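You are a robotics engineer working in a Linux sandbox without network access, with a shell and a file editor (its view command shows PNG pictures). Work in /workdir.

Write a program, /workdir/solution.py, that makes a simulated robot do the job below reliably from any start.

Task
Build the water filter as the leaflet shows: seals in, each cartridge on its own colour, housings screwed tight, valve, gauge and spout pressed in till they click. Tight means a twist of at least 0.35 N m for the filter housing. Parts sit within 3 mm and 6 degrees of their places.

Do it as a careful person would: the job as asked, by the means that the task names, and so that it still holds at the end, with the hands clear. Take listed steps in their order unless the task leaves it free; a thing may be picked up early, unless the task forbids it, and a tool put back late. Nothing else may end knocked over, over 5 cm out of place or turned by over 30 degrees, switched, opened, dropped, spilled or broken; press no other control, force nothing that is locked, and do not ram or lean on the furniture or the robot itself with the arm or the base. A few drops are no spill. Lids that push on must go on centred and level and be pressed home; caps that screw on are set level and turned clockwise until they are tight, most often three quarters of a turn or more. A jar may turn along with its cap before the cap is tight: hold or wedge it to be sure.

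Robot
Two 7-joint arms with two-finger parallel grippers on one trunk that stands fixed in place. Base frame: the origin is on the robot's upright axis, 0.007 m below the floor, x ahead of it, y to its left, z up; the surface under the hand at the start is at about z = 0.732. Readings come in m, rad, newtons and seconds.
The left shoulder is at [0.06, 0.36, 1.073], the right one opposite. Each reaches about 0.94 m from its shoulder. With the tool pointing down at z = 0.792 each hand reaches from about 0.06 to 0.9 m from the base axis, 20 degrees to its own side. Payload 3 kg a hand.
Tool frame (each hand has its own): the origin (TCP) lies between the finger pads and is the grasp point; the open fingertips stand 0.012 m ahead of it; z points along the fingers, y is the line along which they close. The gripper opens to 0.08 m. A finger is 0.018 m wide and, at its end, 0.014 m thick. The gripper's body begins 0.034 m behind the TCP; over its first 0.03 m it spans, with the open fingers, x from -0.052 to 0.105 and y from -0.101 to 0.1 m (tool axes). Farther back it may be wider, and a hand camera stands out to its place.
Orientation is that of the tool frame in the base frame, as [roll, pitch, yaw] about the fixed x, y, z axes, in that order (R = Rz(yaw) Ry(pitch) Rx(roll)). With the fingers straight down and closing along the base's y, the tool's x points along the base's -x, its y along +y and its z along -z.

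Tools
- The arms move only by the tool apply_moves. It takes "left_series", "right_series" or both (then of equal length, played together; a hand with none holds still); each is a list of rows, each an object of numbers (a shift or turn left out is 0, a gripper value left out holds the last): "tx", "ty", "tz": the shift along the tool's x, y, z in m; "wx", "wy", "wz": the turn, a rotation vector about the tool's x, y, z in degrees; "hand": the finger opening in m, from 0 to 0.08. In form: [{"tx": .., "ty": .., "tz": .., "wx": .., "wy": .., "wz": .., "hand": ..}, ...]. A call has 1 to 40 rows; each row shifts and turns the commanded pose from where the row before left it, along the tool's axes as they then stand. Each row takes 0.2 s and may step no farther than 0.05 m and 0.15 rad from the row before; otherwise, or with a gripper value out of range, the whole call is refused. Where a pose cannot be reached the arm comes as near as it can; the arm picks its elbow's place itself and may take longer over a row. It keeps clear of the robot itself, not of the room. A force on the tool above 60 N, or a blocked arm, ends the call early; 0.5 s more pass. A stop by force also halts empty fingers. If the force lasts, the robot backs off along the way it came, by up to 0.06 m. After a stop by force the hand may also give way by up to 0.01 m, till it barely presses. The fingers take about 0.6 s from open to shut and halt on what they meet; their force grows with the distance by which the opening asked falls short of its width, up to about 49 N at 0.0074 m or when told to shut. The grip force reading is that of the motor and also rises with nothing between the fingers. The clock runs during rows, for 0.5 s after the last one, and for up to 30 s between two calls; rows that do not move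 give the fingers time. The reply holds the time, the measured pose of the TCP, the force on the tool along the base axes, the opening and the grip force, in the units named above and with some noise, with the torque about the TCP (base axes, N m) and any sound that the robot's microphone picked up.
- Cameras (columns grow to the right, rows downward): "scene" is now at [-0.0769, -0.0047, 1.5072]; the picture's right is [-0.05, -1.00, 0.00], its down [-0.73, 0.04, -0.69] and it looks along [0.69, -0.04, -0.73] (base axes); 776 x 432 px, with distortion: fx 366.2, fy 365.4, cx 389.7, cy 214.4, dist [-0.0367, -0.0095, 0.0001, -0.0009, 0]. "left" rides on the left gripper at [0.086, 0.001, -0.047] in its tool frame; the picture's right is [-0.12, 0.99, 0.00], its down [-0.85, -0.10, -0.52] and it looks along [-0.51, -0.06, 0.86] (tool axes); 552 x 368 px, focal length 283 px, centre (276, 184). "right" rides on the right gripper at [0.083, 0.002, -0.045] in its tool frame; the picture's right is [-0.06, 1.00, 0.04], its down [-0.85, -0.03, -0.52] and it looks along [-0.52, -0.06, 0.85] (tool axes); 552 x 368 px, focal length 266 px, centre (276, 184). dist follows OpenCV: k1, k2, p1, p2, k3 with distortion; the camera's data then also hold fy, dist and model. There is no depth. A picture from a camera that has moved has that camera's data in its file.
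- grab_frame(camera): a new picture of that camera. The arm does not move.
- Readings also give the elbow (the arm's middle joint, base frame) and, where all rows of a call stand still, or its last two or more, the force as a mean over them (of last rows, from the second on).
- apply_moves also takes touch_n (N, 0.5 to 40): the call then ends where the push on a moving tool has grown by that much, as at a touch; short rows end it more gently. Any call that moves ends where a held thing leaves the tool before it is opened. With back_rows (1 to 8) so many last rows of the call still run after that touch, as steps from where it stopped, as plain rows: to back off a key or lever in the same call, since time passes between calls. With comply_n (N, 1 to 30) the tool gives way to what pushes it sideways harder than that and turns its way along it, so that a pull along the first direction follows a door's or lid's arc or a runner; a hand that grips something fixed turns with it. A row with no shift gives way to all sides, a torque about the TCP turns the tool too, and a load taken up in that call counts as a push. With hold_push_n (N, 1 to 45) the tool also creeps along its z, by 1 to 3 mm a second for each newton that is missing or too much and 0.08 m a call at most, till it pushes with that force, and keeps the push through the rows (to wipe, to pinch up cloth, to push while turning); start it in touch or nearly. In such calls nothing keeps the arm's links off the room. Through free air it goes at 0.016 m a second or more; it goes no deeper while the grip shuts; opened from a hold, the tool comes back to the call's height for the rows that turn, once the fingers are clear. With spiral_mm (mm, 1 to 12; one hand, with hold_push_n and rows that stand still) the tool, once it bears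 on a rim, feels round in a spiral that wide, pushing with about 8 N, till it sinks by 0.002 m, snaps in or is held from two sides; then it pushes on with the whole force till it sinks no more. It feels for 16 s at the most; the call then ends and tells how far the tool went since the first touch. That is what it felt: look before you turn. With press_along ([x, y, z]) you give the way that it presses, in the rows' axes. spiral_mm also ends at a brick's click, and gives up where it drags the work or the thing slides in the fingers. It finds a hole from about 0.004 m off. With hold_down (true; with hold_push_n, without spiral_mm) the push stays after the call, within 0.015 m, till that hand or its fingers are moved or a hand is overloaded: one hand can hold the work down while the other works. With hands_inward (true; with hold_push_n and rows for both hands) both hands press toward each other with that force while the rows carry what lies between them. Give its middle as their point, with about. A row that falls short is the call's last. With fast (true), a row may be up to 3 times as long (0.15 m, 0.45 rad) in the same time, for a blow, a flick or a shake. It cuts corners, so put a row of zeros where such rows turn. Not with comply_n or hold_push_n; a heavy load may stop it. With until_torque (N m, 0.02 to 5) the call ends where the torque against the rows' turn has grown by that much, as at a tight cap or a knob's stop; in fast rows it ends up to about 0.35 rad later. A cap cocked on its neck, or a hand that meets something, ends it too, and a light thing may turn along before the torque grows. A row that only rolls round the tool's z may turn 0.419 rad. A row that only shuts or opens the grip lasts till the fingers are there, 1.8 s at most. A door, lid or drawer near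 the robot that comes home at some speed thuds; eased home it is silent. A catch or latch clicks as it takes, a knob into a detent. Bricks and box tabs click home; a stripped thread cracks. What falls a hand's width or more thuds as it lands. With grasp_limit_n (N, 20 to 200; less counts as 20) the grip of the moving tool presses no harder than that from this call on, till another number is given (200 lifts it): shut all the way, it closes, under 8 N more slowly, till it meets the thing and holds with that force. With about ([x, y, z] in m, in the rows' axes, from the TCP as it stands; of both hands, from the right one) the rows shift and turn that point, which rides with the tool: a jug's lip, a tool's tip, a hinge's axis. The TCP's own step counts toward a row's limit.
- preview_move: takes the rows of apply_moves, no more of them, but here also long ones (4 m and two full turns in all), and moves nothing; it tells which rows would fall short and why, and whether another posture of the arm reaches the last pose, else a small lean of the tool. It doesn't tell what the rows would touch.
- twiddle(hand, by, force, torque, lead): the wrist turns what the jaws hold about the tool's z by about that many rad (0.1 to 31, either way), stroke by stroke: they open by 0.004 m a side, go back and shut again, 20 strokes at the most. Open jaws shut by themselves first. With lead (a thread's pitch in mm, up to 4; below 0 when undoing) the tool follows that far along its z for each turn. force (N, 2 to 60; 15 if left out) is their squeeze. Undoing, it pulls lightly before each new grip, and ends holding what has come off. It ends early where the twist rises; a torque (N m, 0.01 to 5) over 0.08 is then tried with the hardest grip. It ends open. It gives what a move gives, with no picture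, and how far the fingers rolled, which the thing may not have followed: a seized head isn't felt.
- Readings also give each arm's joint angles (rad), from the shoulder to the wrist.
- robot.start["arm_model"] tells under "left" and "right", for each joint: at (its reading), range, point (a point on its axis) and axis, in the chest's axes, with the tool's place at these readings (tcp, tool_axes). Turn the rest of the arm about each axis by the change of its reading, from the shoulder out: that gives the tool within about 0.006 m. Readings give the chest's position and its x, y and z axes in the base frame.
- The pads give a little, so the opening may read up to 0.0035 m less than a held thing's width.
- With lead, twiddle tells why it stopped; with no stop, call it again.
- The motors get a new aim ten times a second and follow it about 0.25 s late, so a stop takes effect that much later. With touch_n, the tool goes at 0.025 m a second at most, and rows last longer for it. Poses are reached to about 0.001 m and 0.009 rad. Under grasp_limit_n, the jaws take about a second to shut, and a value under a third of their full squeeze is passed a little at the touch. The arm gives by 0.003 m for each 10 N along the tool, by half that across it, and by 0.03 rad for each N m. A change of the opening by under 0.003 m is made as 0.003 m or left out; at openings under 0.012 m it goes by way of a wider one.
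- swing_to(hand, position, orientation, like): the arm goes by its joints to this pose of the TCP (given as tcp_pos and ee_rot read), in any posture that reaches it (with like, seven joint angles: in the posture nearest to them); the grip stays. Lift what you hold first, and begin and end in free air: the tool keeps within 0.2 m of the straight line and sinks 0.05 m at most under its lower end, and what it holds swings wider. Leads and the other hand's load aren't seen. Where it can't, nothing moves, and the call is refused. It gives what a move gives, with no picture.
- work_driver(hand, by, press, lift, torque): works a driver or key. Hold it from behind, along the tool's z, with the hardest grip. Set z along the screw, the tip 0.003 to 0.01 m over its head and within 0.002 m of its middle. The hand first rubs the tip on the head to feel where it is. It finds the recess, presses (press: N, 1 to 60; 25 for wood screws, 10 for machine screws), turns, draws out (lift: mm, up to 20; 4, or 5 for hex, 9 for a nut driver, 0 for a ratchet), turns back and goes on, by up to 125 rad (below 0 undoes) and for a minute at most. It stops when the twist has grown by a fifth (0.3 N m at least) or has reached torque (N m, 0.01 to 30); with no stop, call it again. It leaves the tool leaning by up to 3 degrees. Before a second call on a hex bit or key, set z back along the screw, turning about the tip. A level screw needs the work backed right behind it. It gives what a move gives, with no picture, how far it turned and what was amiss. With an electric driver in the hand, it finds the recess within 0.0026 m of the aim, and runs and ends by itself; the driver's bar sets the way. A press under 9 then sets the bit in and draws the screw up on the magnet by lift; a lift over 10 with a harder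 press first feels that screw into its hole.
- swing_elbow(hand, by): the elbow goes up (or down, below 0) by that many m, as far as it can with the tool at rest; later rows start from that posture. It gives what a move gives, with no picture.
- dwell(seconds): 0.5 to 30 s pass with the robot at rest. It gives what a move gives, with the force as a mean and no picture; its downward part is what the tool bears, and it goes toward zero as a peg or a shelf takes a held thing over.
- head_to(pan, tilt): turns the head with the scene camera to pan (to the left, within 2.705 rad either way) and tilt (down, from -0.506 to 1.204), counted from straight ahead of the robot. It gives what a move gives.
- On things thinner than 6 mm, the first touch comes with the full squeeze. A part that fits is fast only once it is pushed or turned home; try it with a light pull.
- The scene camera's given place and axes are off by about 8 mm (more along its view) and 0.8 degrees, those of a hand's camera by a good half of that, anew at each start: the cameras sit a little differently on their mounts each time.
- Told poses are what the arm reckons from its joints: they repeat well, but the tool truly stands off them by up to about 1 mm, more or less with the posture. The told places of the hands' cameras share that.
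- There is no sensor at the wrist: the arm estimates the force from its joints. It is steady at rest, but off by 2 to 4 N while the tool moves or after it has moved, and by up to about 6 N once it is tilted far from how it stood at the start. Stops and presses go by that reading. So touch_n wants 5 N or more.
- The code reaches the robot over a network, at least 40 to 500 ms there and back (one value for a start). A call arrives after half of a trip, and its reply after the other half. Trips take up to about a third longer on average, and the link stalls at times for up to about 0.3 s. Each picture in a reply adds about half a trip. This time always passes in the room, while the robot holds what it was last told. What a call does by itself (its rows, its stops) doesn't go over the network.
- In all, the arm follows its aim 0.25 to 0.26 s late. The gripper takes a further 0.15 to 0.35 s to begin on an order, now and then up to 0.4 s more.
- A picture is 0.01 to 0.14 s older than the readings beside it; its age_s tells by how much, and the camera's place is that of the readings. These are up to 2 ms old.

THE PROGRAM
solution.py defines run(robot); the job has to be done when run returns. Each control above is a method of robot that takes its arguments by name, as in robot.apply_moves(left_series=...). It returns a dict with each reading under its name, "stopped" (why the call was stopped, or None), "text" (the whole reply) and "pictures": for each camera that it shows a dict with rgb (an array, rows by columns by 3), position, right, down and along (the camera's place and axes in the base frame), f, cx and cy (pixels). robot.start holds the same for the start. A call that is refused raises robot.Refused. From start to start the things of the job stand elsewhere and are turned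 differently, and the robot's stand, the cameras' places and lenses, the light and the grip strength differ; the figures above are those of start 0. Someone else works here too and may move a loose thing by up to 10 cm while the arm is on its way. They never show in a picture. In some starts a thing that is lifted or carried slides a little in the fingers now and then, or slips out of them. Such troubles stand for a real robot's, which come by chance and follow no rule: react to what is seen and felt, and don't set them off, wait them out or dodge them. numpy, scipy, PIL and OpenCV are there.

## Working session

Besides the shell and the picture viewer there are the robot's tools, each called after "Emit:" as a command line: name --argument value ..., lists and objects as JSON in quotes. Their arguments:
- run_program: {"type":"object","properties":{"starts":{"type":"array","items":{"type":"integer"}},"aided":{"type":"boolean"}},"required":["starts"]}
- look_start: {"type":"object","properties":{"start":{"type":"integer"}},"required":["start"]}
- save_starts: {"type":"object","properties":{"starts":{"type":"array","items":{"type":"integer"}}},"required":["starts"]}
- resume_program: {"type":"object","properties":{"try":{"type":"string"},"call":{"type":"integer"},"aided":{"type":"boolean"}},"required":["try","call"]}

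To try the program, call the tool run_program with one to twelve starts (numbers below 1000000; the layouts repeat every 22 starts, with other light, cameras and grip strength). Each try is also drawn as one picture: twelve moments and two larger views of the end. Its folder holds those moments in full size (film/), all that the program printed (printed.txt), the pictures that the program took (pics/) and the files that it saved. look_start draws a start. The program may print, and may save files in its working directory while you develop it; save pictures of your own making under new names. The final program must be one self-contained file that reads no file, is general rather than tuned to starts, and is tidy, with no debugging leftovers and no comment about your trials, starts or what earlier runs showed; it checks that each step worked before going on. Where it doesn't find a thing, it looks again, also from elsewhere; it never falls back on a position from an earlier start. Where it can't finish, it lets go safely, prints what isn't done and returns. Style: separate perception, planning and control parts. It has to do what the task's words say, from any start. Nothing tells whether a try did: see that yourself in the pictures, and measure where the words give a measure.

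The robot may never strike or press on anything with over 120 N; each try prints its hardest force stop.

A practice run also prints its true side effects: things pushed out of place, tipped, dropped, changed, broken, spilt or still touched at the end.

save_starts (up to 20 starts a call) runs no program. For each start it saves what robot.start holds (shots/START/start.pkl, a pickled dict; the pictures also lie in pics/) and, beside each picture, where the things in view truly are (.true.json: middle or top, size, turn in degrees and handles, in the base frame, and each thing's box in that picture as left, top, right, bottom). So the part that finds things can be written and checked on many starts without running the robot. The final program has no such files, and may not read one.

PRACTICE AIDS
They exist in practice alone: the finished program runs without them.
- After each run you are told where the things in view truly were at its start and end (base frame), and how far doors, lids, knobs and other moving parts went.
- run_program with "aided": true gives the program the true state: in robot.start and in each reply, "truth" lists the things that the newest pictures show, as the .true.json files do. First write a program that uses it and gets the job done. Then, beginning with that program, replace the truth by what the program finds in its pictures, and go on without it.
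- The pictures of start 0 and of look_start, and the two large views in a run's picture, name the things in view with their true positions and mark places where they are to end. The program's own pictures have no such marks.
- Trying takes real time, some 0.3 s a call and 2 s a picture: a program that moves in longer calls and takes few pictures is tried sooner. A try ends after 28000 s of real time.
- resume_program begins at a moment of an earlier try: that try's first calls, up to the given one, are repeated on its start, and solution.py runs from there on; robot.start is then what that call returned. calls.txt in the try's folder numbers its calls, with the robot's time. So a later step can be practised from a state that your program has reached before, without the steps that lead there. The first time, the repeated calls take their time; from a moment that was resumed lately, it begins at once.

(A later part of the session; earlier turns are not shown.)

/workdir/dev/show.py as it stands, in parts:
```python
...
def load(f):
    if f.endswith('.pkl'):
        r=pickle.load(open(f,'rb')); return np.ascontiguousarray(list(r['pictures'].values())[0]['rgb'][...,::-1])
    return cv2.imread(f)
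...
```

View /workdir/dev/b.png

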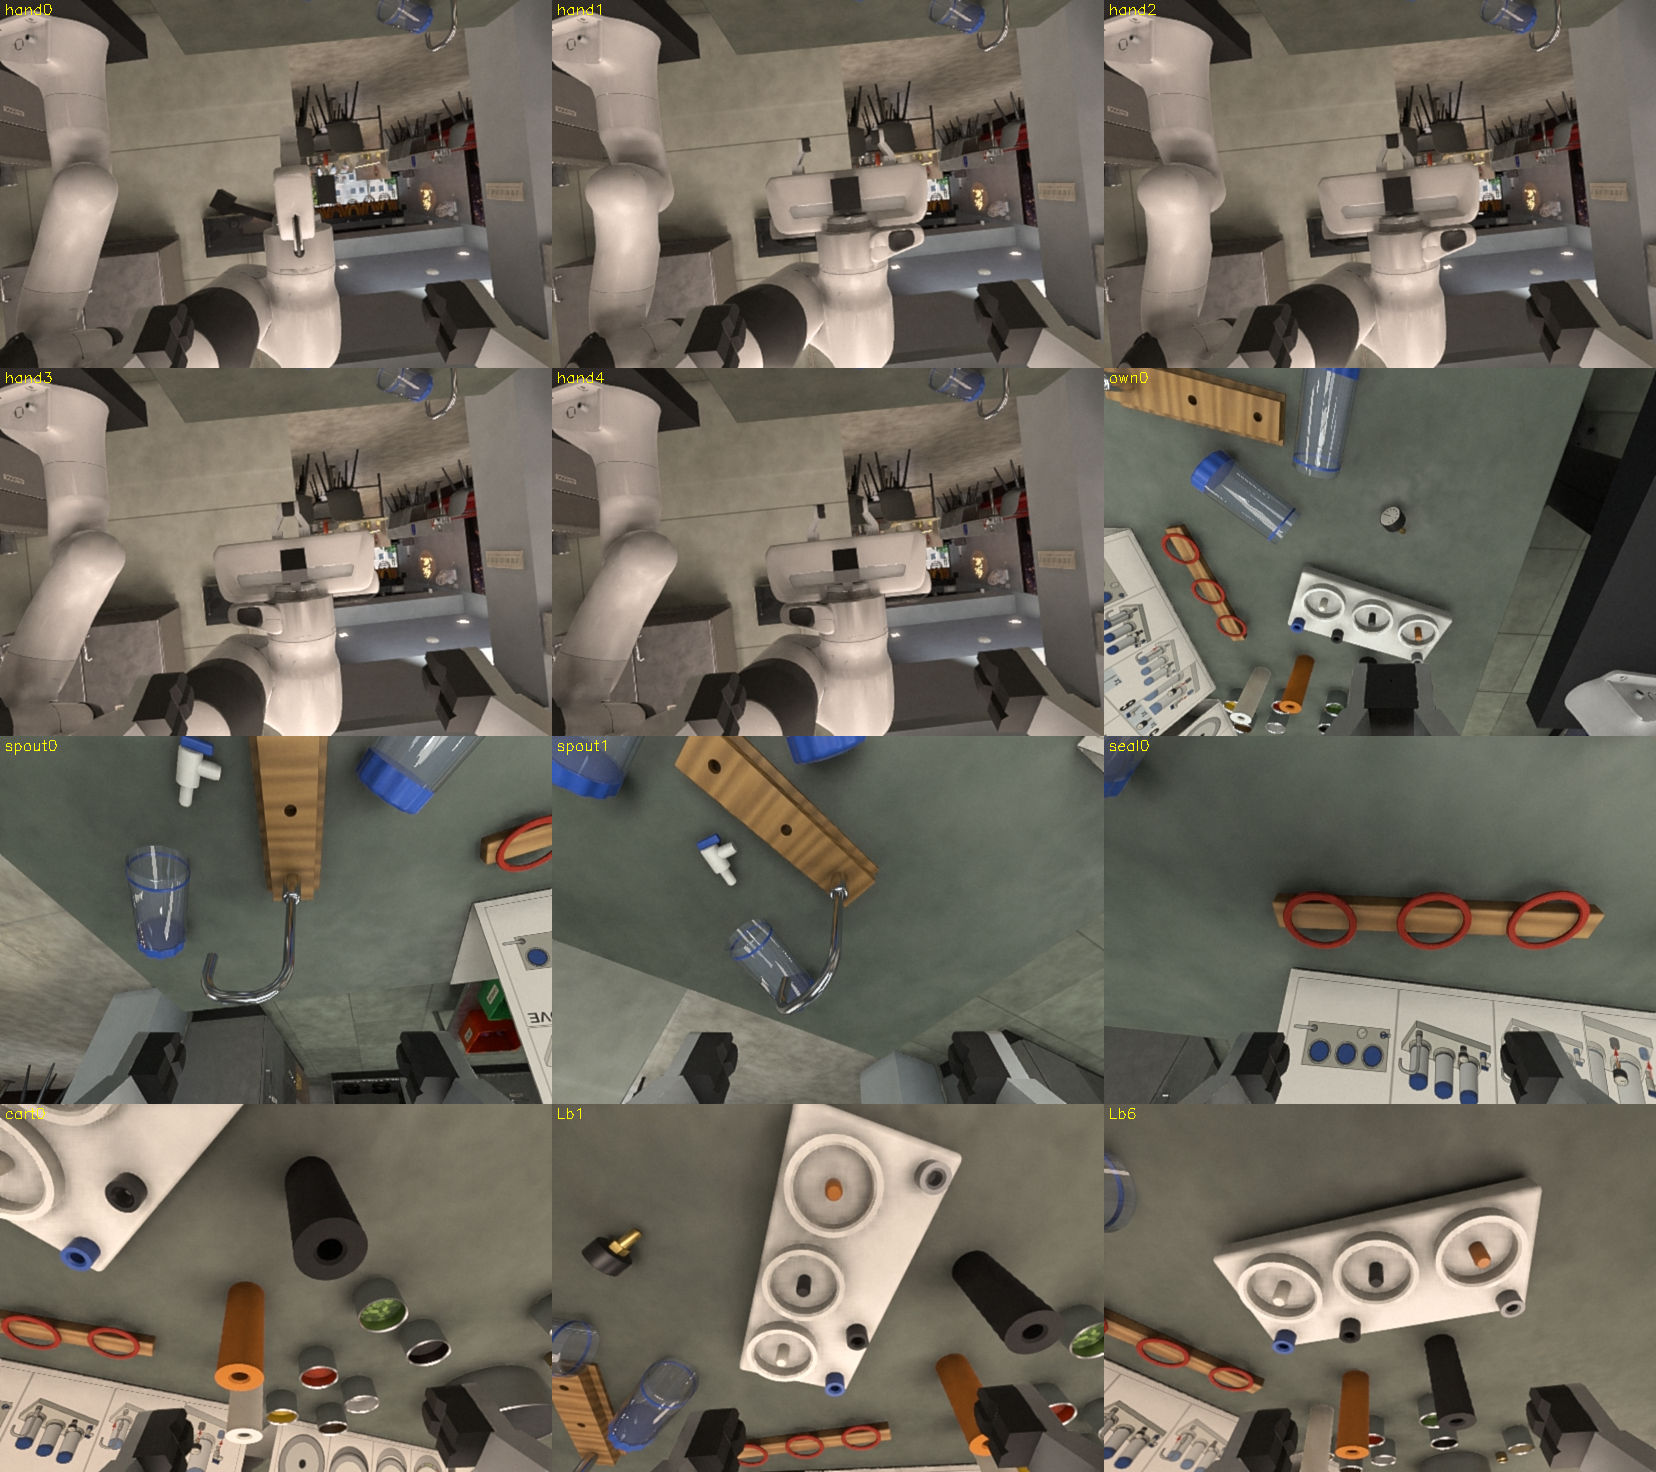

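```bash
cd /workdir; mkdir -p src; cat > src/a_geom.py <<'E'
"""Builds the water filter: seals, cartridges, housings, then valve, gauge and spout.

The file has four parts: geometry and models, perception, planning and control.
Lengths are in metres and angles in radians unless a name says otherwise. A pose is a 4 x 4 matrix.
"""
import itertools
from dataclasses import dataclass, field

import cv2
import numpy as np
from scipy import ndimage
from scipy.spatial.transform import Rotation

# ======================================================================================
# Geometry
# ======================================================================================

EX, EY, EZ = np.eye(3)
DEG = np.pi / 180
HANDS = ("left", "right")


def unit(v):
    v = np.asarray(v, float)
    return v / np.maximum(np.linalg.norm(v, axis=-1, keepdims=True), 1e-12)


def wrap(angle):
    return (angle + np.pi) % (2 * np.pi) - np.pi


def other(hand):
    return HANDS[1 - HANDS.index(hand)]


def rotation(vector):
    return Rotation.from_rotvec(vector).as_matrix()


def rotvec(matrix):
    return Rotation.from_matrix(matrix).as_rotvec()


def pose(position=(0, 0, 0), axes=None):
    result = np.eye(4)
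    result[:3, 3] = position
    if axes is not None:
        result[:3, :3] = axes
    return result


def turned(vector):
    return pose(axes=rotation(vector))


def flat_pose(x, y, z, yaw=0.0):
    return pose((x, y, z), rotation(yaw * EZ))


def shifted(frame, offset):
    return pose(offset) @ frame


def inverse(frame):
    return np.linalg.inv(frame)


def apply(frame, points):
    return np.asarray(points) @ frame[:3, :3].T + frame[:3, 3]


def axes_from(z, y):
    """Right-handed axes with the given z, and a y as near to the given one as can be."""
    z = unit(z)
    y = unit(y - np.dot(y, z) * z)
    return np.column_stack([np.cross(y, z), y, z])


def axes_along(z):
    return axes_from(z, EY if abs(unit(z)[1]) < 0.9 else EX)


def heading(angle):
    return np.array([np.cos(angle), np.sin(angle), 0.0])


def bearing(vector):
    return np.arctan2(vector[1], vector[0])


def angle_between(a, b):
    return np.arccos(np.clip(np.dot(unit(a), unit(b)), -1, 1))


def blend(a, b, share):
    """The pose that lies the given share of the way from a to b."""
    axes = rotation(share * rotvec(b[:3, :3] @ a[:3, :3].T)) @ a[:3, :3]
    return pose(a[:3, 3] + share * (b[:3, 3] - a[:3, 3]), axes)


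def gap(a, b):
    """Distance and angle between two poses."""
    return np.linalg.norm(a[:3, 3] - b[:3, 3]), np.linalg.norm(rotvec(a[:3, :3].T @ b[:3, :3]))


def slab(origin, direction, half):
    """Ray parameters at which rays enter and leave the space between -half and half."""
    direction = np.where(np.abs(direction) < 1e-12, 1e-12, direction)
    a, b = (-half - origin) / direction, (half - origin) / direction
    return np.minimum(a, b), np.maximum(a, b)


def pipe(origin, direction, radius):
    """Ray parameters at which rays enter and leave an endless cylinder round z."""
    a = np.maximum((direction[..., :2] ** 2).sum(-1), 1e-12)
    b = (origin[..., :2] * direction[..., :2]).sum(-1)
    root = b * b - a * ((origin[..., :2] ** 2).sum(-1) - radius ** 2)
    span = np.sqrt(np.maximum(root, 0))
    return np.where(root > 0, (-b - span) / a, np.inf), np.where(root > 0, (-b + span) / a, -np.inf)


class Solid:
    """A simple body with its own frame; a body with no colour is clear."""

    def __init__(self, frame, colour):
        self.frame, self.local, self.colour = frame, inverse(frame), colour

    def first_hit(self, origin, direction, shrink=0.0):
        """Ray parameter of the first hit, or infinity."""
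        return self.hit(apply(self.local, origin), direction @ self.local[:3, :3].T, shrink)

    def distance(self, points):
        return self.local_distance(apply(self.local, points))

    def contour(self, eye, step):
        """Points and tangents of the edges and outlines that may show from the eye."""
        points, tangents = self.local_contour(apply(self.local, eye), step)
        return apply(self.frame, points), tangents @ self.frame[:3, :3].T


class Cylinder(Solid):
    def __init__(self, start, end, radius, colour, bore=0.0, rims=(-1, 1)):
        start, end = np.asarray(start, float), np.asarray(end, float)
        super().__init__(pose((start + end) / 2, axes_along(end - start)), colour)
        self.half, self.radius, self.bore, self.rims = np.linalg.norm(end - start) / 2, radius, bore, rims
        self.reach = np.hypot(self.half, radius)

    def hit(self, origin, direction, shrink):
        near, far = pipe(origin, direction, self.radius - shrink)
        low, high = slab(origin[..., 2], direction[..., 2], self.half - shrink)
        near, far = np.maximum(np.maximum(near, low), 0), np.minimum(far, high)
        if self.bore:
            enter, leave = pipe(origin, direction, self.bore + shrink)
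            near = np.where((enter <= near) & (near < leave), leave, near)
        return np.where(near < far, near, np.inf)

    def local_distance(self, points):
        out = np.hypot(points[..., 0], points[..., 1])
        radial = np.maximum(out - self.radius, self.bore - out) if self.bore else out - self.radius
        axial = np.abs(points[..., 2]) - self.half
        return np.hypot(np.maximum(radial, 0), np.maximum(axial, 0)) + np.minimum(np.maximum(radial, axial), 0)

    def local_contour(self, eye, step):
        points, tangents = [np.zeros((0, 3))], [np.zeros((0, 3))]
        for radius in filter(None, (self.radius, self.bore)):
            angles = np.linspace(0, 2 * np.pi, max(10, int(2 * np.pi * radius / step)), endpoint=False)
            cos, sin = np.cos(angles), np.sin(angles)
            for side in self.rims:
                points.append(np.column_stack([radius * cos, radius * sin, np.full_like(cos, side * self.half)]))
                tangents.append(np.column_stack([-sin, cos, 0 * cos]))
        out = np.hypot(eye[0], eye[1])
        if out > self.radius:
            count = max(1, int(2 * self.half / step))
            heights = (np.arange(count) + 0.5) / count * 2 * self.half - self.half
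            for side in (-1, 1):
                edge = self.radius * heading(bearing(eye) + side * np.arccos(self.radius / out))
                points.append(edge + heights[:, None] * EZ)
                tangents.append(np.tile(EZ, (count, 1)))
        return np.vstack(points), np.vstack(tangents)


class Box(Solid):
    def __init__(self, low, high, colour, frame=np.eye(4)):
        low, high = np.asarray(low, float), np.asarray(high, float)
        super().__init__(frame @ pose((low + high) / 2), colour)
        self.half = np.abs(high - low) / 2
        self.reach = np.linalg.norm(self.half)

    def hit(self, origin, direction, shrink):
        near, far = slab(origin, direction, self.half - shrink)
        near, far = np.maximum(near.max(-1), 0), far.min(-1)
        return np.where(near < far, near, np.inf)

    def local_distance(self, points):
        out = np.abs(points) - self.half
        return np.linalg.norm(np.maximum(out, 0), axis=-1) + np.minimum(out.max(-1), 0)

    def local_contour(self, eye, step):
        points, tangents = [], []
        for axis in range(3):
            count = max(1, int(2 * self.half[axis] / step))
            along = ((np.arange(count) + 0.5) / count * 2 - 1)[:, None] * np.eye(3)[axis]
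            for a, b in itertools.product((-1, 1), repeat=2):
                corner = a * np.eye(3)[(axis + 1) % 3] + b * np.eye(3)[(axis + 2) % 3]
                points.append((corner + along) * self.half)
                tangents.append(np.tile(np.eye(3)[axis], (count, 1)))
        return np.vstack(points), np.vstack(tangents)


def upright(z0, z1, radius, colour, at=(0, 0), **options):
    return Cylinder((*at, z0), (*at, z1), radius, colour, **options)
E
cat > dev/meas.py <<'E'
import sys,pickle; sys.path.insert(0,'/workdir/src'); sys.path.insert(0,'/workdir/dev')
from a_geom import *
from scipy.optimize import least_squares
np.set_printoptions(precision=4,suppress=True,linewidth=150)
class V:
    def __init__(s,f):
        r=pickle.load(open(f,'rb')); s.h=list(r['pictures'])[0]; c=r['pictures'][s.h]; s.rgb=c['rgb']; s.r=r
        s.T0=pose(c['position'],Rotation.from_matrix(np.array([c['right'],c['down'],c['along']]).T).as_matrix()); s.f=c['f']; s.c=np.array([c['cx'],c['cy']])
        s.img=cv2.GaussianBlur(np.sqrt(s.rgb.astype(np.float32)/255),(0,0),0.6); s.set(np.zeros(6))
    def set(s,d): s.T=s.T0@pose(d[:3],rotation(d[3:6])); s.Ti=inverse(s.T)
    def proj(s,P):
        q=apply(s.Ti,P); return s.f*q[...,:2]/q[...,2:]+s.c-0.5
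    def ray(s,u): return unit(np.array([*((np.array(u)+0.5-s.c)/s.f),1]))@s.T[:3,:3].T
def contour(model,T,v,step):
    eye=apply(inverse(T),v.T[:3,3]); PT=[m.contour(eye,step) for m in model]
    P=np.vstack([p for p,t in PT]); Tn=np.vstack([t for p,t in PT]); idx=np.concatenate([np.full(len(p),i) for i,(p,t) in enumerate(PT)])
    vis=np.ones(len(P),bool)
    for m in model:
        if m.colour is not None: vis&=m.first_hit(P,eye-P,0.0003)>1
    return P,Tn,vis,idx
def measure(v,P,Tn,R):
    u=v.proj(P); t=unit(v.proj(P+1e-3*Tn)-u); n=t[:,::-1]*[1,-1]
    s=np.arange(-R-1,R+1.01,0.5); prof=0
    for k in(-1,0,1):
        g=(u[:,None]+s[None,:,None]*n[:,None]+k*t[:,None]).astype(np.float32); prof=prof+cv2.remap(v.img,g[...,0],g[...,1],cv2.INTER_LINEAR)/3
    G=np.linalg.norm(prof[:,2:]-prof[:,:-2],axis=2); s=s[1:-1]
    pk=(G[:,1:-1]>=G[:,2:])&(G[:,1:-1]>=G[:,:-2]); sc=pk*G[:,1:-1]*np.exp(-0.5*(s[1:-1]/(0.7*R))**2); i=sc.argmax(1)+1; r=np.arange(len(u))
    a,b,c=G[r,i-1],G[r,i],G[r,i+1]; off=s[i]+0.5*np.clip(0.5*(a-c)/np.minimum(a-2*b+c,-1e-9),-1,1)
    w=np.clip(b/0.06,0,1)*(sc.max(1)>0)*(u[:,0]>4)*(u[:,0]<548)*(u[:,1]>4)*(u[:,1]<290)
    return u+off[:,None]*n,n,w
def fit(build,x0,sig,views,cams,freecam=False,Rs=(6,4,3,2,2,1.5),step=0.003):
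    x=np.array(x0,float); x0=x.copy(); sig=np.array(sig,float); nx=len(x)
    def unpack(z):
        if freecam:
            for k,h in enumerate(HANDS): cams[h]=z[nx+6*k:nx+6*k+6]
        for v in views: v.set(cams[v.h])
    z=np.r_[x,cams['left'],cams['right']] if freecam else x; z0=np.r_[x0,np.zeros(12)][:len(z)]; sg=np.r_[sig,[.005]*3,[.008]*3,[.005]*3,[.008]*3][:len(z)]
    for R in Rs:
        unpack(z); model,T=build(z[:nx]); obs=[]
        cnt=[]
        for v in views:
            P,Tn,vis,idx=contour(model,T,v,step); m,n,w=measure(v,apply(T,P),Tn@T[:3,:3].T,R); obs.append((m,n,w*vis))
        def res(zz):
            unpack(zz); model,T=build(zz[:nx]); out=[]
            for v,(m,n,w) in zip(views,obs):
                eye=apply(inverse(T),v.T[:3,3]); P=np.vstack([a.contour(eye,step)[0] for a in model])
                if len(P)!=len(m): return None
                out.append(((v.proj(apply(T,P))-m)*n).sum(1))
            return np.concatenate(out)
        W=np.concatenate([o[2] for o in obs]); r0=res(z); J=[]
        for k in range(len(z)):
            for e in (1e-6,-1e-6):
                r=res(z+e*np.eye(len(z))[k])
                if r is not None: break
            J.append((r-r0)/e)
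        J=np.array(J).T; d=np.zeros(len(z))
        for it in range(8):
            r=r0+J@d; w=W/(1+(r/(0.25*R))**2)
            d=np.linalg.solve(J.T@(J*w[:,None])+np.diag(1/sg**2),-J.T@(w*r0)-(z-z0)/sg**2)
        z=z+d
    unpack(z); print('rms',np.sqrt((w*r*r).sum()/w.sum()).round(3),'n',w.sum().round(),'of',(W>0).sum()); return z[:nx]
def draw(items,v,sc=3,pad=15,step=0.003):
    im=cv2.resize(v.rgb[...,::-1],None,fx=sc,fy=sc,interpolation=cv2.INTER_CUBIC); U=[]
    for model,T in items:
        P,Tn,vis,idx=contour(model,T,v,step); u=(v.proj(apply(T,P[vis]))+0.5)*sc-0.5; U.append(u)
        for p in u: cv2.circle(im,(int(round(p[0])),int(round(p[1]))),1,(0,255,0),-1)
    U=np.vstack(U); lo=np.maximum(U.min(0)-pad*sc,0).astype(int); hi=(U.max(0)+pad*sc).astype(int)
    return im[lo[1]:hi[1],lo[0]:hi[0]]
def sheet(ims,f,W=1600):
    rows=[];cur=[];w=0
    for im in ims:
        if im.size==0: continue
        im=im[:,:W]
        if w+im.shape[1]>W: rows.append(cur);cur=[];w=0
        cur.append(im);w+=im.shape[1]
    rows.append(cur); out=[]
    for r in rows:
        H=max(i.shape[0] for i in r); a=np.hstack([np.pad(i,((0,H-i.shape[0]),(0,0),(0,0))) for i in r]); out.append(np.pad(a,((0,0),(0,W-a.shape[1]),(0,0))))
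    cv2.imwrite(f,np.vstack(out))
def tri(obs):
    A=0;b=0
    for v,u in obs:
        d=v.ray(u); M=np.eye(3)-np.outer(d,d); A=A+M; b=b+M@v.T[:3,3]
    return np.linalg.solve(A,b)
E
cat > dev/m_base.py <<'E'
from meas import *
vs=[V(f'/workdir/runs/005_start0/{h}b{i}.pkl') for h in 'RL' for i in range(7)]+[V('/workdir/runs/004_start0/base.pkl')]
names='x y z yaw hx hy top sx sy co ci ch spr sph py pv pg ps pr pb ph'.split()
def build(p):
    d=dict(zip(names,p)); g=type('o',(),d)
    m=[Box((-g.hx,-g.hy,0),(g.hx,g.hy,g.top),1)]
    for k in(-1,0,1):
        m+=[upright(g.top,g.ch,g.co,1,(k*g.sx,g.sy),bore=g.ci,rims=(1,)),upright(g.top,g.sph,g.spr,1,(k*g.sx,g.sy))]
    for x in(g.pv,g.pg,g.ps): m+=[upright(g.top,g.ph,g.pr,1,(x,g.py),bore=g.pb)]
    return m,flat_pose(g.x,g.y,g.z,g.yaw)
x0=[.551,.109,.732,156*DEG,.135,.064,.022,.086,.022,.036,.030,.034,.006,.05,-.046,-.115,-.046,.115,.01,.005,.04]
cams={'left':np.zeros(6),'right':np.zeros(6)}
sg=np.r_[.002,.002,.0003,.02,.0003,.0005,[.003]*15]
x=fit(build,x0,np.r_[sg[:4],[1e-5]*17],vs,cams,True,Rs=(10,8,6,6,4))
x=fit(build,x,sg,vs,cams,True,Rs=(6,6,4,4,3,3,2,2,2,1.5))
print({n:round(float(a),4) for n,a in zip(names,x)}); print(cams); pickle.dump(cams,open('/workdir/dev/cams0.pkl','wb'))
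sheet([draw([build(x)],vs[i],2,8) for i in(0,1,6,8,13,14)],'/workdir/dev/a.png')
E
cd dev; time python3 m_base.py
```

```text
rms 0.786 n 9145.0 of 15049
rms 0.343 n 7405.0 of 14339
{'x': 0.5503, 'y': 0.1088, 'z': 0.737, 'yaw': 2.7208, 'hx': 0.1352, 'hy': 0.064, 'top': 0.0199, 'sx': 0.0863, 'sy': 0.0221, 'co': 0.0362, 'ci': 0.0293, 'ch': 0.0359, 'spr': 0.0061, 'sph': 0.0418, 'py': -0.0443, 'pv': -0.1157, 'pg': -0.0434, 'ps': 0.1156, 'pr': 0.0107, 'pb': 0.0052, 'ph': 0.0377}
{'left': array([ 0.0004,  0.001 , -0.0022,  0.0004, -0.004 ,  0.0018]), 'right': array([ 0.0017, -0.0028, -0.008 ,  0.0088,  0.0008, -0.0006])}
real	0m8.932s
user	0m10.582s
sys	0m0.164s
```

View /workdir/dev/a.png

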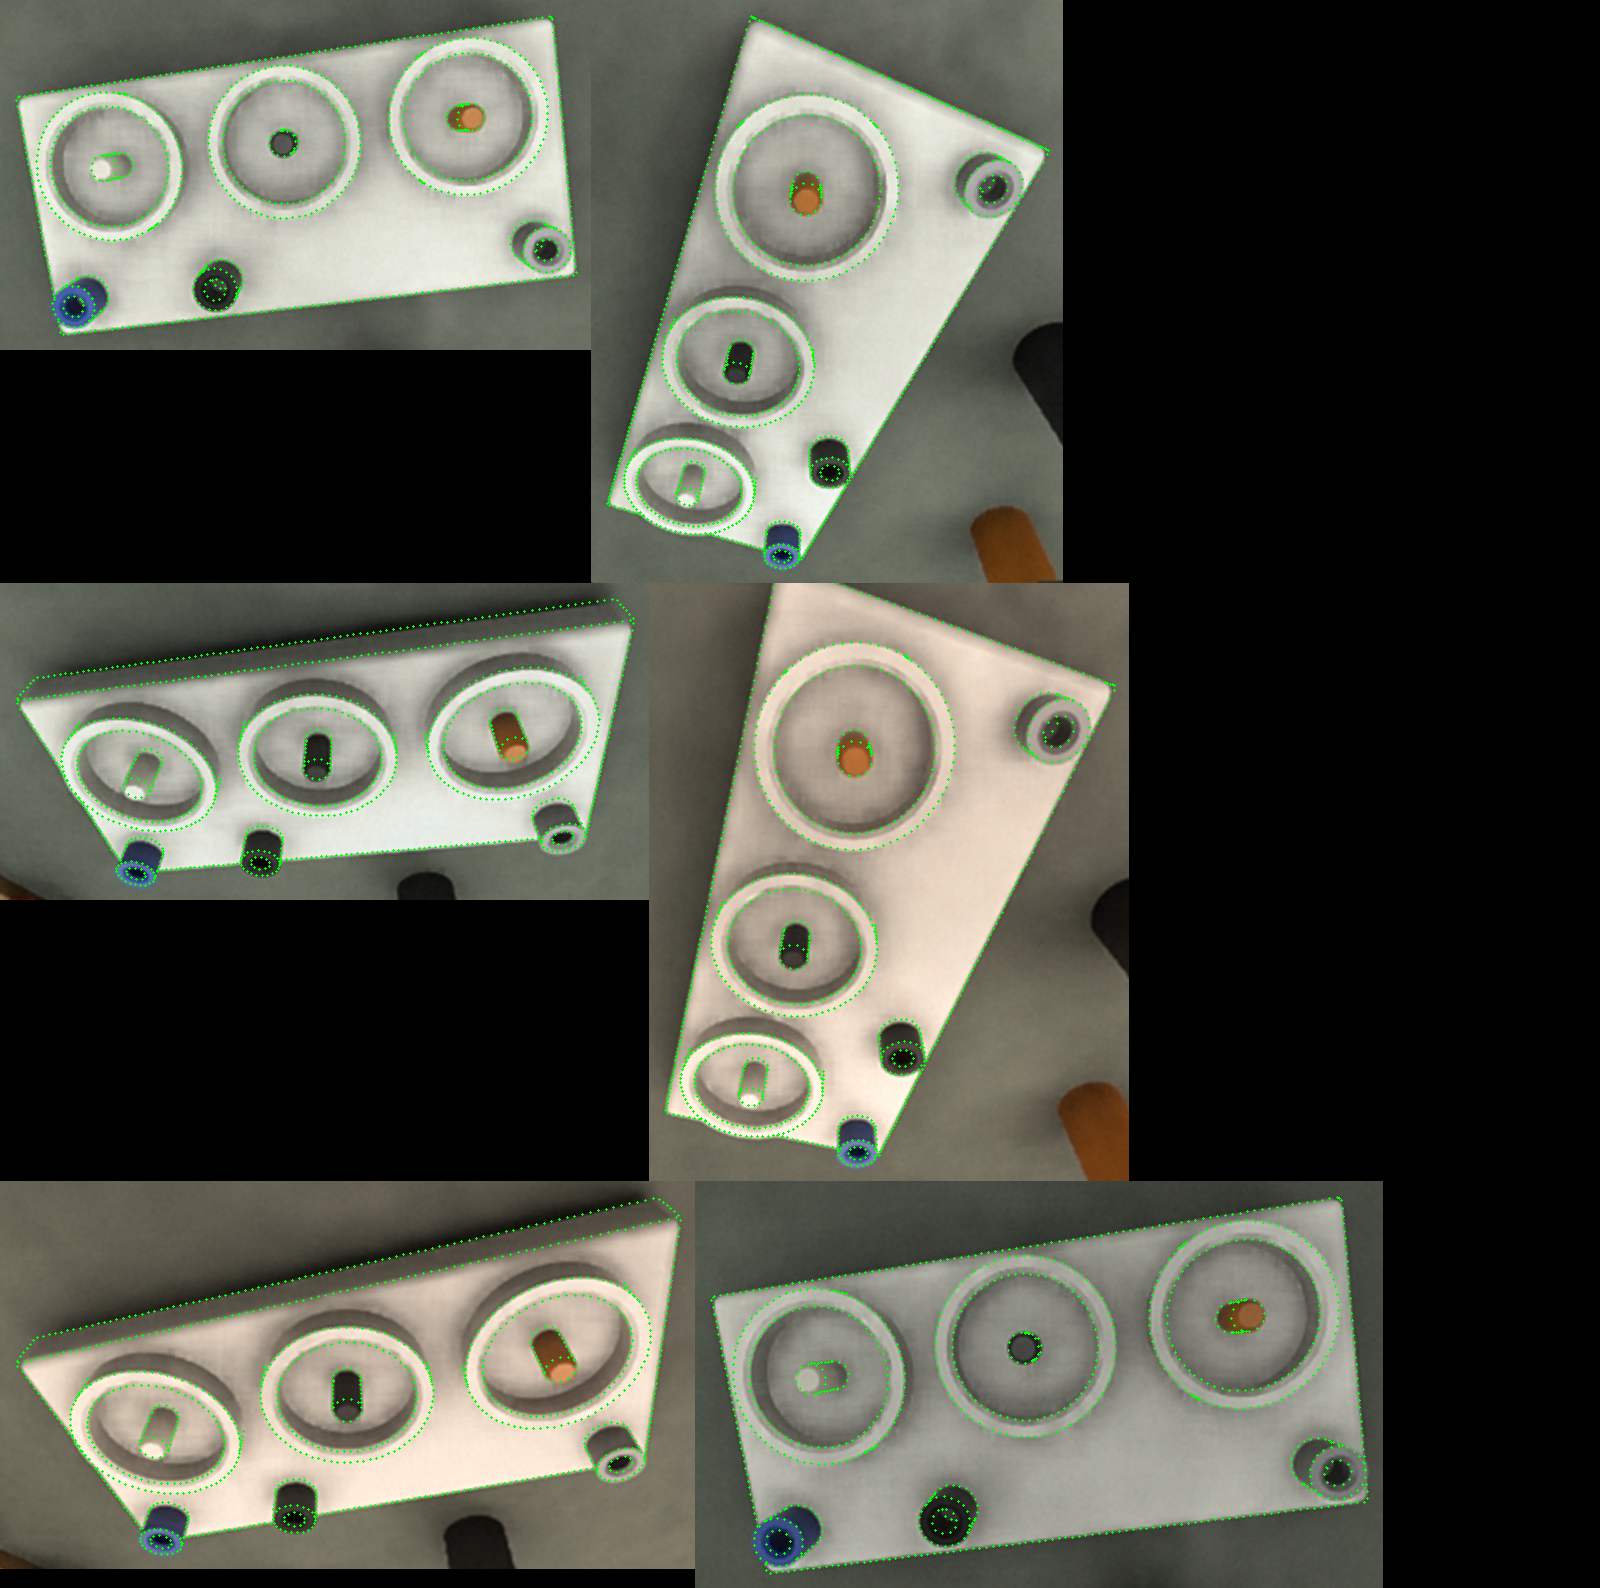

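```bash
cd /workdir/dev; cat > m_parts.py <<'E'
from meas import *
import glob
cams=pickle.load(open('cams0.pkl','rb'))
allv=[V(f) for f in sorted(glob.glob('/workdir/runs/00[45]_start0/*.pkl')) if 'leaf' not in f and 'hand' not in f]
for v in allv: v.set(cams[v.h])
def near(p,d=0.36):
    out=[]
    for v in allv:
        u=v.proj(np.array(p)); q=apply(v.Ti,p)
        if q[2]>0 and np.linalg.norm(q)<d and 20<u[0]<530 and 15<u[1]<280: out.append(v)
    return sorted(out,key=lambda v:np.linalg.norm(v.T[:3,3]-p))
ims=[]
def run(names,x0,sg,build,p,d=0.36,sc=3,show=2):
    vs=near(p,d); names=names.split(); f=lambda p:build(type('o',(),dict(zip(names,p))))
    sg=np.array(sg); s1=sg.copy(); s1[6:]=1e-5
    x=fit(f,x0,s1,vs,cams,Rs=(10,8,6,4),step=0.002); x=fit(f,x,sg,vs,cams,Rs=(5,4,3,3,2,2,1.5),step=0.002)
    print(len(vs),{n:round(float(a),4) for n,a in zip(names,x)})
    for v in vs[:show]: ims.append(draw([f(x)],v,sc,6,0.002))
    return x
def P6(g): return pose((g.x,g.y,g.z),Rotation.from_euler('ZYZ',[g.az,g.tilt,g.roll]).as_matrix())
# gauge: origin stem tip
run('x y z az tilt roll sr s1 nr n1 hr h1',[.484,-.058,.736,-55*DEG,66*DEG,0,.0045,.02,.0065,.026,.017,.044],[.005]*3+[.2,.03,1e-4]+[.002]*6,
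  lambda g:([upright(0,g.s1,g.sr,1),upright(g.s1,g.n1,g.nr,1),upright(g.n1,g.h1,g.hr,1)],P6(g)),[.496,-.075,.745],sc=4)
run('x y z az tilt roll sr s1 br b1 oz orr ox lx0 lx1 ly l0 l1',[.705,-.322,.741,-160*DEG+0*180*DEG-30*DEG,90*DEG,90*DEG,.0045,.016,.009,.042,.031,.005,-.024,-.019,.008,.003,.045,.053],[.008]*3+[.3,.03,.2]+[.002]*12,
  lambda g:([upright(0,g.s1,g.sr,1),upright(g.s1,g.b1,g.br,1),Cylinder((0,0,g.oz),(g.ox,0,g.oz),g.orr,1),Box((g.lx0,-g.ly,g.l0),(g.lx1,g.ly,g.l1),1)],P6(g)),[.682,-.309,.74],sc=4,show=3)
run('x y z az tilt roll r b0 b1 br c0 cr c1',[.597,-.160,.761,-109*DEG,90*DEG,0,.0275,.015,.018,.0285,.108,.029,.128],[.005]*3+[.2,.01,1e-4]+[.002]*6+[.0005],
  lambda g:([upright(0,g.c0,g.r,None),upright(g.b0,g.b1,g.br,1,bore=g.r-.001),upright(g.c0,g.c1,g.cr,1)],P6(g)),[.576,-.221,.761],sc=2)
run('x y z az tilt roll r h b',[.565,.253,.732,0,0,0,.0195,.1,.007],[.005,.005,.0002,1e-4,1e-4,1e-4]+[.002]*3,
  lambda g:([upright(0,g.h,g.r,1,bore=g.b)],P6(g)),[.565,.253,.78],sc=2)
run('x y z az tilt roll r h b',[.828,.041,.746,0,0,0,.0285,.004,.023],[.005,.005,.002,1e-4,1e-4,1e-4]+[.002,.0003,.002],
  lambda g:([upright(0,g.h,g.r,1,bore=g.b)],P6(g)),[.828,.041,.746],d=.42,sc=3)
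run('x y z az tilt roll hx hy h',[.828,.041,.732,8*DEG,0,0,.01,.13,.014],[.005,.005,.0002,.1,1e-4,1e-4]+[.004,.01,.001],
  lambda g:([Box((-g.hx,-g.hy,0),(g.hx,g.hy,g.h),1)],P6(g)),[.828,.041,.746],d=.42,sc=2,show=1)
run('x y z az tilt roll hx hy h tx th hy2 r1',[.729,-.245,.732,-107*DEG,0,0,.03,.1,.004,.02,.022,.07,.0055],[.005,.005,.0002,.1,1e-4,1e-4]+[.001,.001,.002,.004,.001,.004,.002],
  lambda g:([Box((-g.hx,-g.hy,0),(g.hx,g.hy,g.h),1),Box((-g.tx,-g.hy,g.h),(g.tx,g.hy,g.th),1)]+[upright(g.th,g.th+1e-5,g.r1,1,(0,k*g.hy2)) for k in(-1,0)],P6(g)),[.729,-.245,.746],d=.33,sc=1,show=2)
sheet(ims,'a.png')
E
python3 m_parts.py
```

```text
rms 0.86 n 537.0 of 977
rms 0.402 n 406.0 of 915
7 {'x': 0.4851, 'y': -0.0577, 'z': 0.7371, 'az': -1.0622, 'tilt': 1.1452, 'roll': 0.0, 'sr': 0.0013, 's1': 0.0185, 'nr': 0.007, 'n1': 0.0257, 'hr': 0.016, 'h1': 0.0433}Traceback (most recent call last):
  File "/workdir/dev/m_parts.py", line 24, in <module>
    run('x y z az tilt roll sr s1 br b1 oz orr ox lx0 lx1 ly l0 l1',[.705,-.322,.741,-160*DEG+0*180*DEG-30*DEG,90*DEG,90*DEG,.0045,.016,.009,.042,.031,.005,-.024,-.019,.008,.003,.045,.053],[.008]*3+[.3,.03,.2]+[.002]*12,
    ~~~^^^^^^^^^^^^^^^^^^^^^^^^^^^^^^^^^^^^^^^^^^^^^^^^^^^^^^^^^^^^^^^^^^^^^^^^^^^^^^^^^^^^^^^^^^^^^^^^^^^^^^^^^^^^^^^^^^^^^^^^^^^^^^^^^^^^^^^^^^^^^^^^^^^^^^^^^^^^^^^^^^^^^^^^^^^^^^^^^^^^^^^^^^^^^^^^^^^^^^^^^^^^^^^^^^^^^
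      lambda g:([upright(0,g.s1,g.sr,1),upright(g.s1,g.b1,g.br,1),Cylinder((0,0,g.oz),(g.ox,0,g.oz),g.orr,1),Box((g.lx0,-g.ly,g.l0),(g.lx1,g.ly,g.l1),1)],P6(g)),[.682,-.309,.74],sc=4,show=3)
      ^^^^^^^^^^^^^^^^^^^^^^^^^^^^^^^^^^^^^^^^^^^^^^^^^^^^^^^^^^^^^^^^^^^^^^^^^^^^^^^^^^^^^^^^^^^^^^^^^^^^^^^^^^^^^^^^^^^^^^^^^^^^^^^^^^^^^^^^^^^^^^^^^^^^^^^^^^^^^^^^^^^^^^^^^^^^^^^^^^^^^^^^
  File "/workdir/dev/m_parts.py", line 16, in run
    x=fit(f,x0,s1,vs,cams,Rs=(10,8,6,4),step=0.002); x=fit(f,x,sg,vs,cams,Rs=(5,4,3,3,2,2,1.5),step=0.002)
  File "/workdir/dev/meas.py", line 55, in fit
    J.append((r-r0)/e)
              ~^~~
TypeError: unsupported operand type(s) for -: 'NoneType' and 'float'
```

View /workdir/dev/a.png

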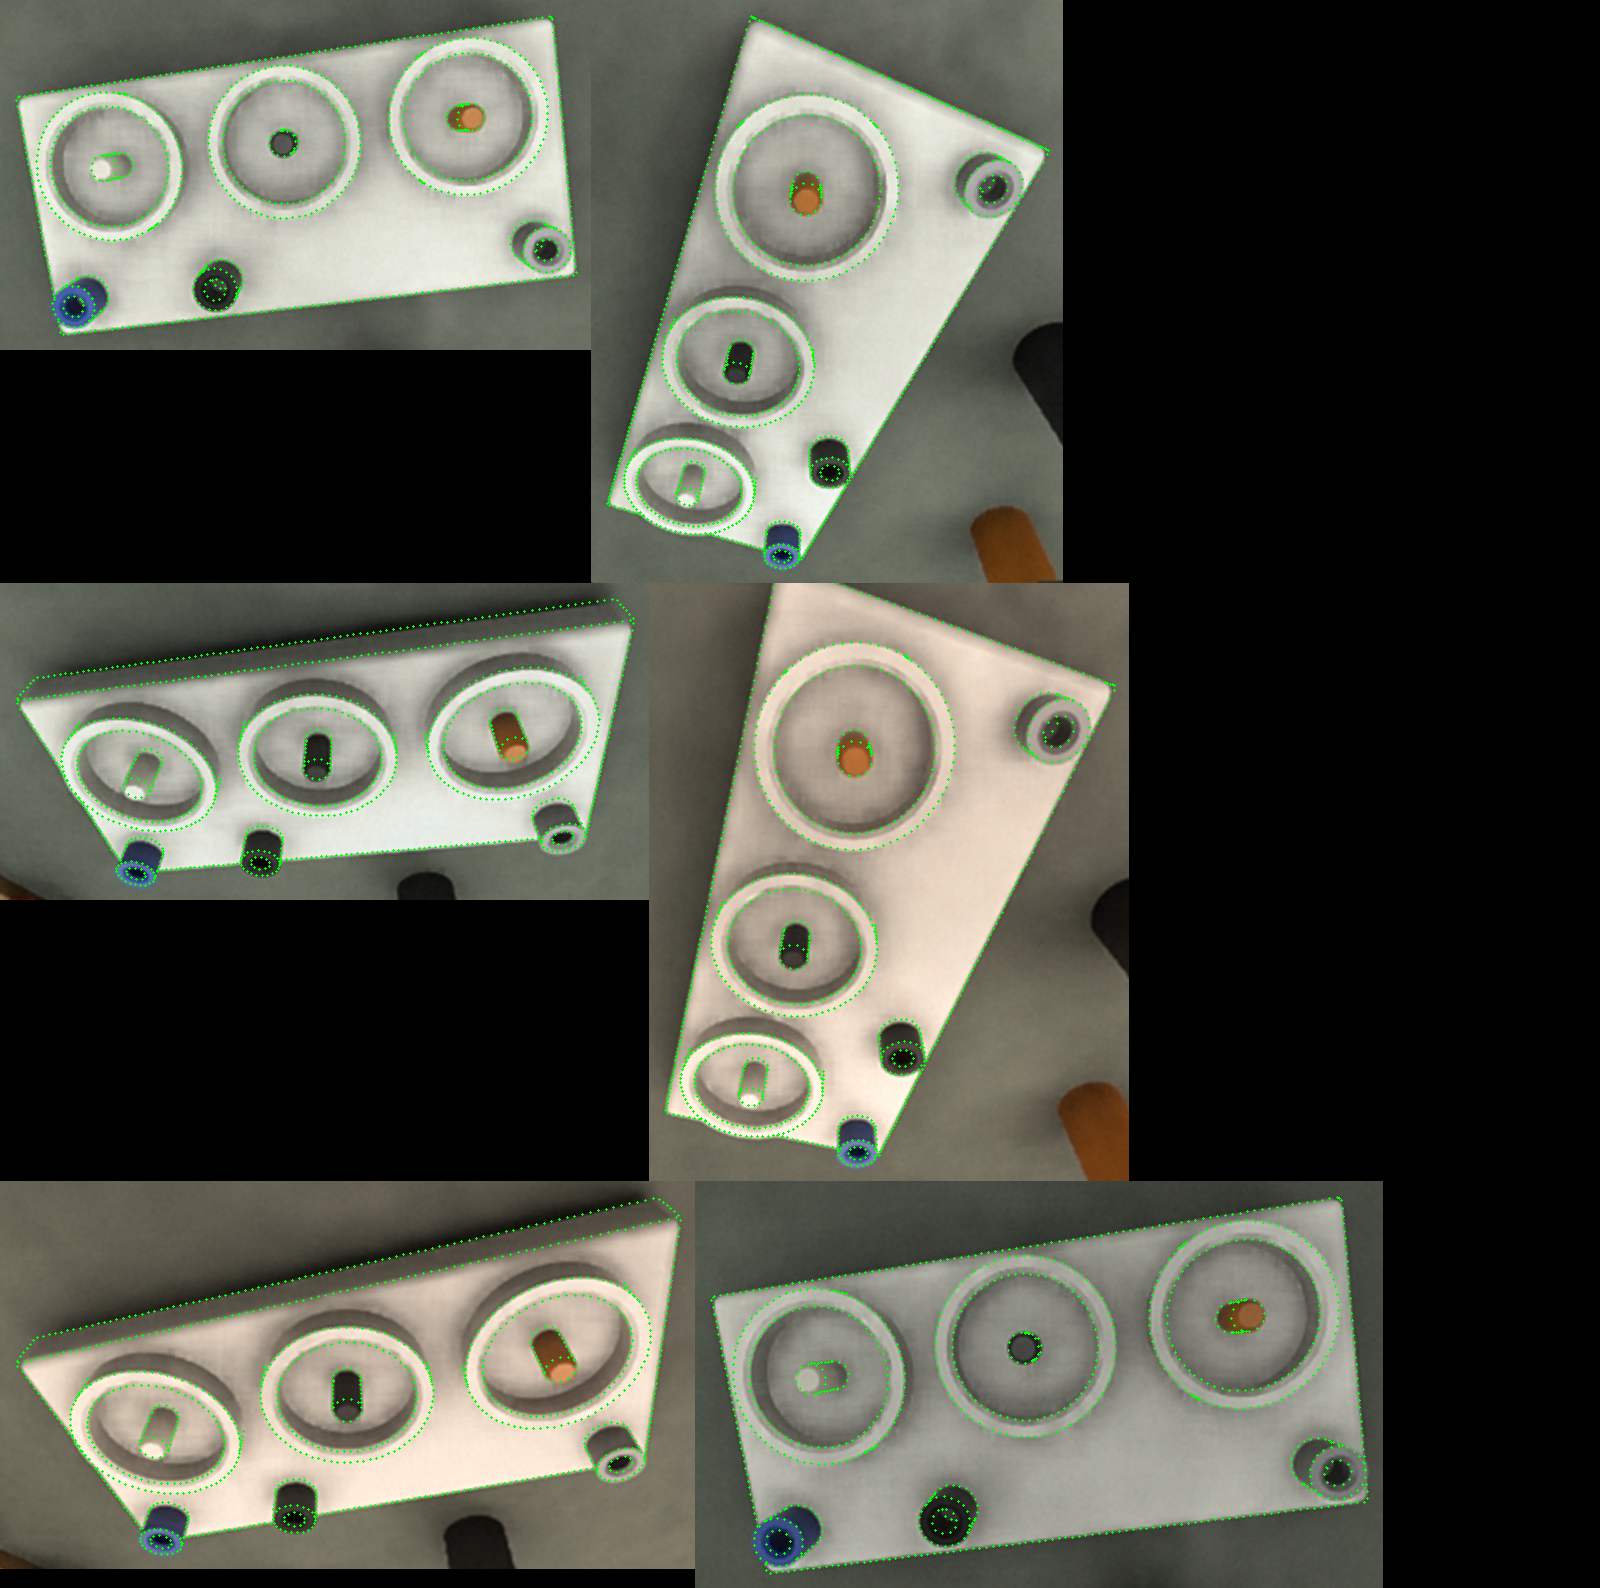

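```bash
cd /workdir/dev; cat >> meas.py <<'E'
def ortho(v,o,ex,ey,xr,yr,s=8,grid=10):
    xs=np.arange(xr[0]*s,xr[1]*s)/s; ys=np.arange(yr[1]*s,yr[0]*s,-1)/s; Xg,Yg=np.meshgrid(xs,ys)
    u=v.proj(np.array(o)+1e-3*(Xg[...,None]*np.array(ex)+Yg[...,None]*np.array(ey))).astype(np.float32)
    im=cv2.remap(np.ascontiguousarray(v.rgb[...,::-1]),u[...,0],u[...,1],cv2.INTER_CUBIC); im=(255*(im/255)**0.75).astype(np.uint8); ov=im.copy()
    for x in range(int(np.ceil(xr[0]/grid))*grid,xr[1],grid):
        c=int((x-xr[0])*s); cv2.line(ov,(c,0),(c,9999),(0,255,255),1); cv2.putText(im,str(x),(c+2,12),0,.4,(0,255,255))
    for y in range(int(np.ceil(yr[0]/grid))*grid,yr[1],grid):
        c=int((yr[1]-y)*s); cv2.line(ov,(0,c),(9999,c),(0,255,255),1); cv2.putText(im,str(y),(2,c-2),0,.4,(0,255,255))
    return cv2.addWeighted(im,.75,ov,.25,0)
E
cat > m2.py <<'E'
from meas import *
cams=pickle.load(open('cams0.pkl','rb'))
def L(f):
    v=V('/workdir/runs/'+f+'.pkl'); v.set(cams[v.h]); return v
ims=[]
R=Rotation.from_euler('ZYZ',[-1.0622,1.1452,0]).as_matrix()
ims.append(ortho(L('004_start0/gauge'),[.4851,-.0577,.7371],R[:,2],R[:,1],(-5,50),(-22,22),9,5))
v=L('004_start0/valve'); 
def onz(v,u,z): d=v.ray(u); return v.T[:3,3]+d*(z-v.T[2,3])/d[2]
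a=onz(v,((1202-828)/1.5,(885-552)/1.5),.741); b=onz(v,((1230-828)/1.5,(792-552)/1.5),.741); ex=unit(b-a); print(a,ex,np.degrees(bearing(ex)))
ims.append(ortho(v,a,ex,np.cross(EZ,ex),(-5,60),(-30,15),9,5))
ims.append(ortho(L('005_start0/spout1'),a,ex,np.cross(EZ,ex),(-5,60),(-30,15),7,5))
ex=heading(-109*DEG); ims.append(ortho(L('004_start0/hous'),np.array([.576,-.221,.761])-.064*ex,ex,np.cross(EZ,ex),(-15,140),(-38,38),5))
ex=heading(-107*DEG); o=np.array([.729,-.245,.732])+.07*heading(-17*DEG)
for f in('spout0','spout1'): ims.append(ortho(L('005_start0/'+f),o,ex,EZ,(-20,75),(0,175),4))
ims.append(ortho(L('005_start0/seal0'),[.828,.041,.748],heading(98*DEG),heading(188*DEG),(-140,40),(-35,35),5))
ims.append(ortho(L('004_start0/valve'),[.729,-.245,.754],heading(-17*DEG),heading(73*DEG),(-110,60),(-35,35),4))
sheet(ims,'a.png')
E
python3 m2.py
```

```text
[ 0.6983 -0.3319  0.741 ] [-0.7753  0.6315  0.    ] 140.8359692070381
```

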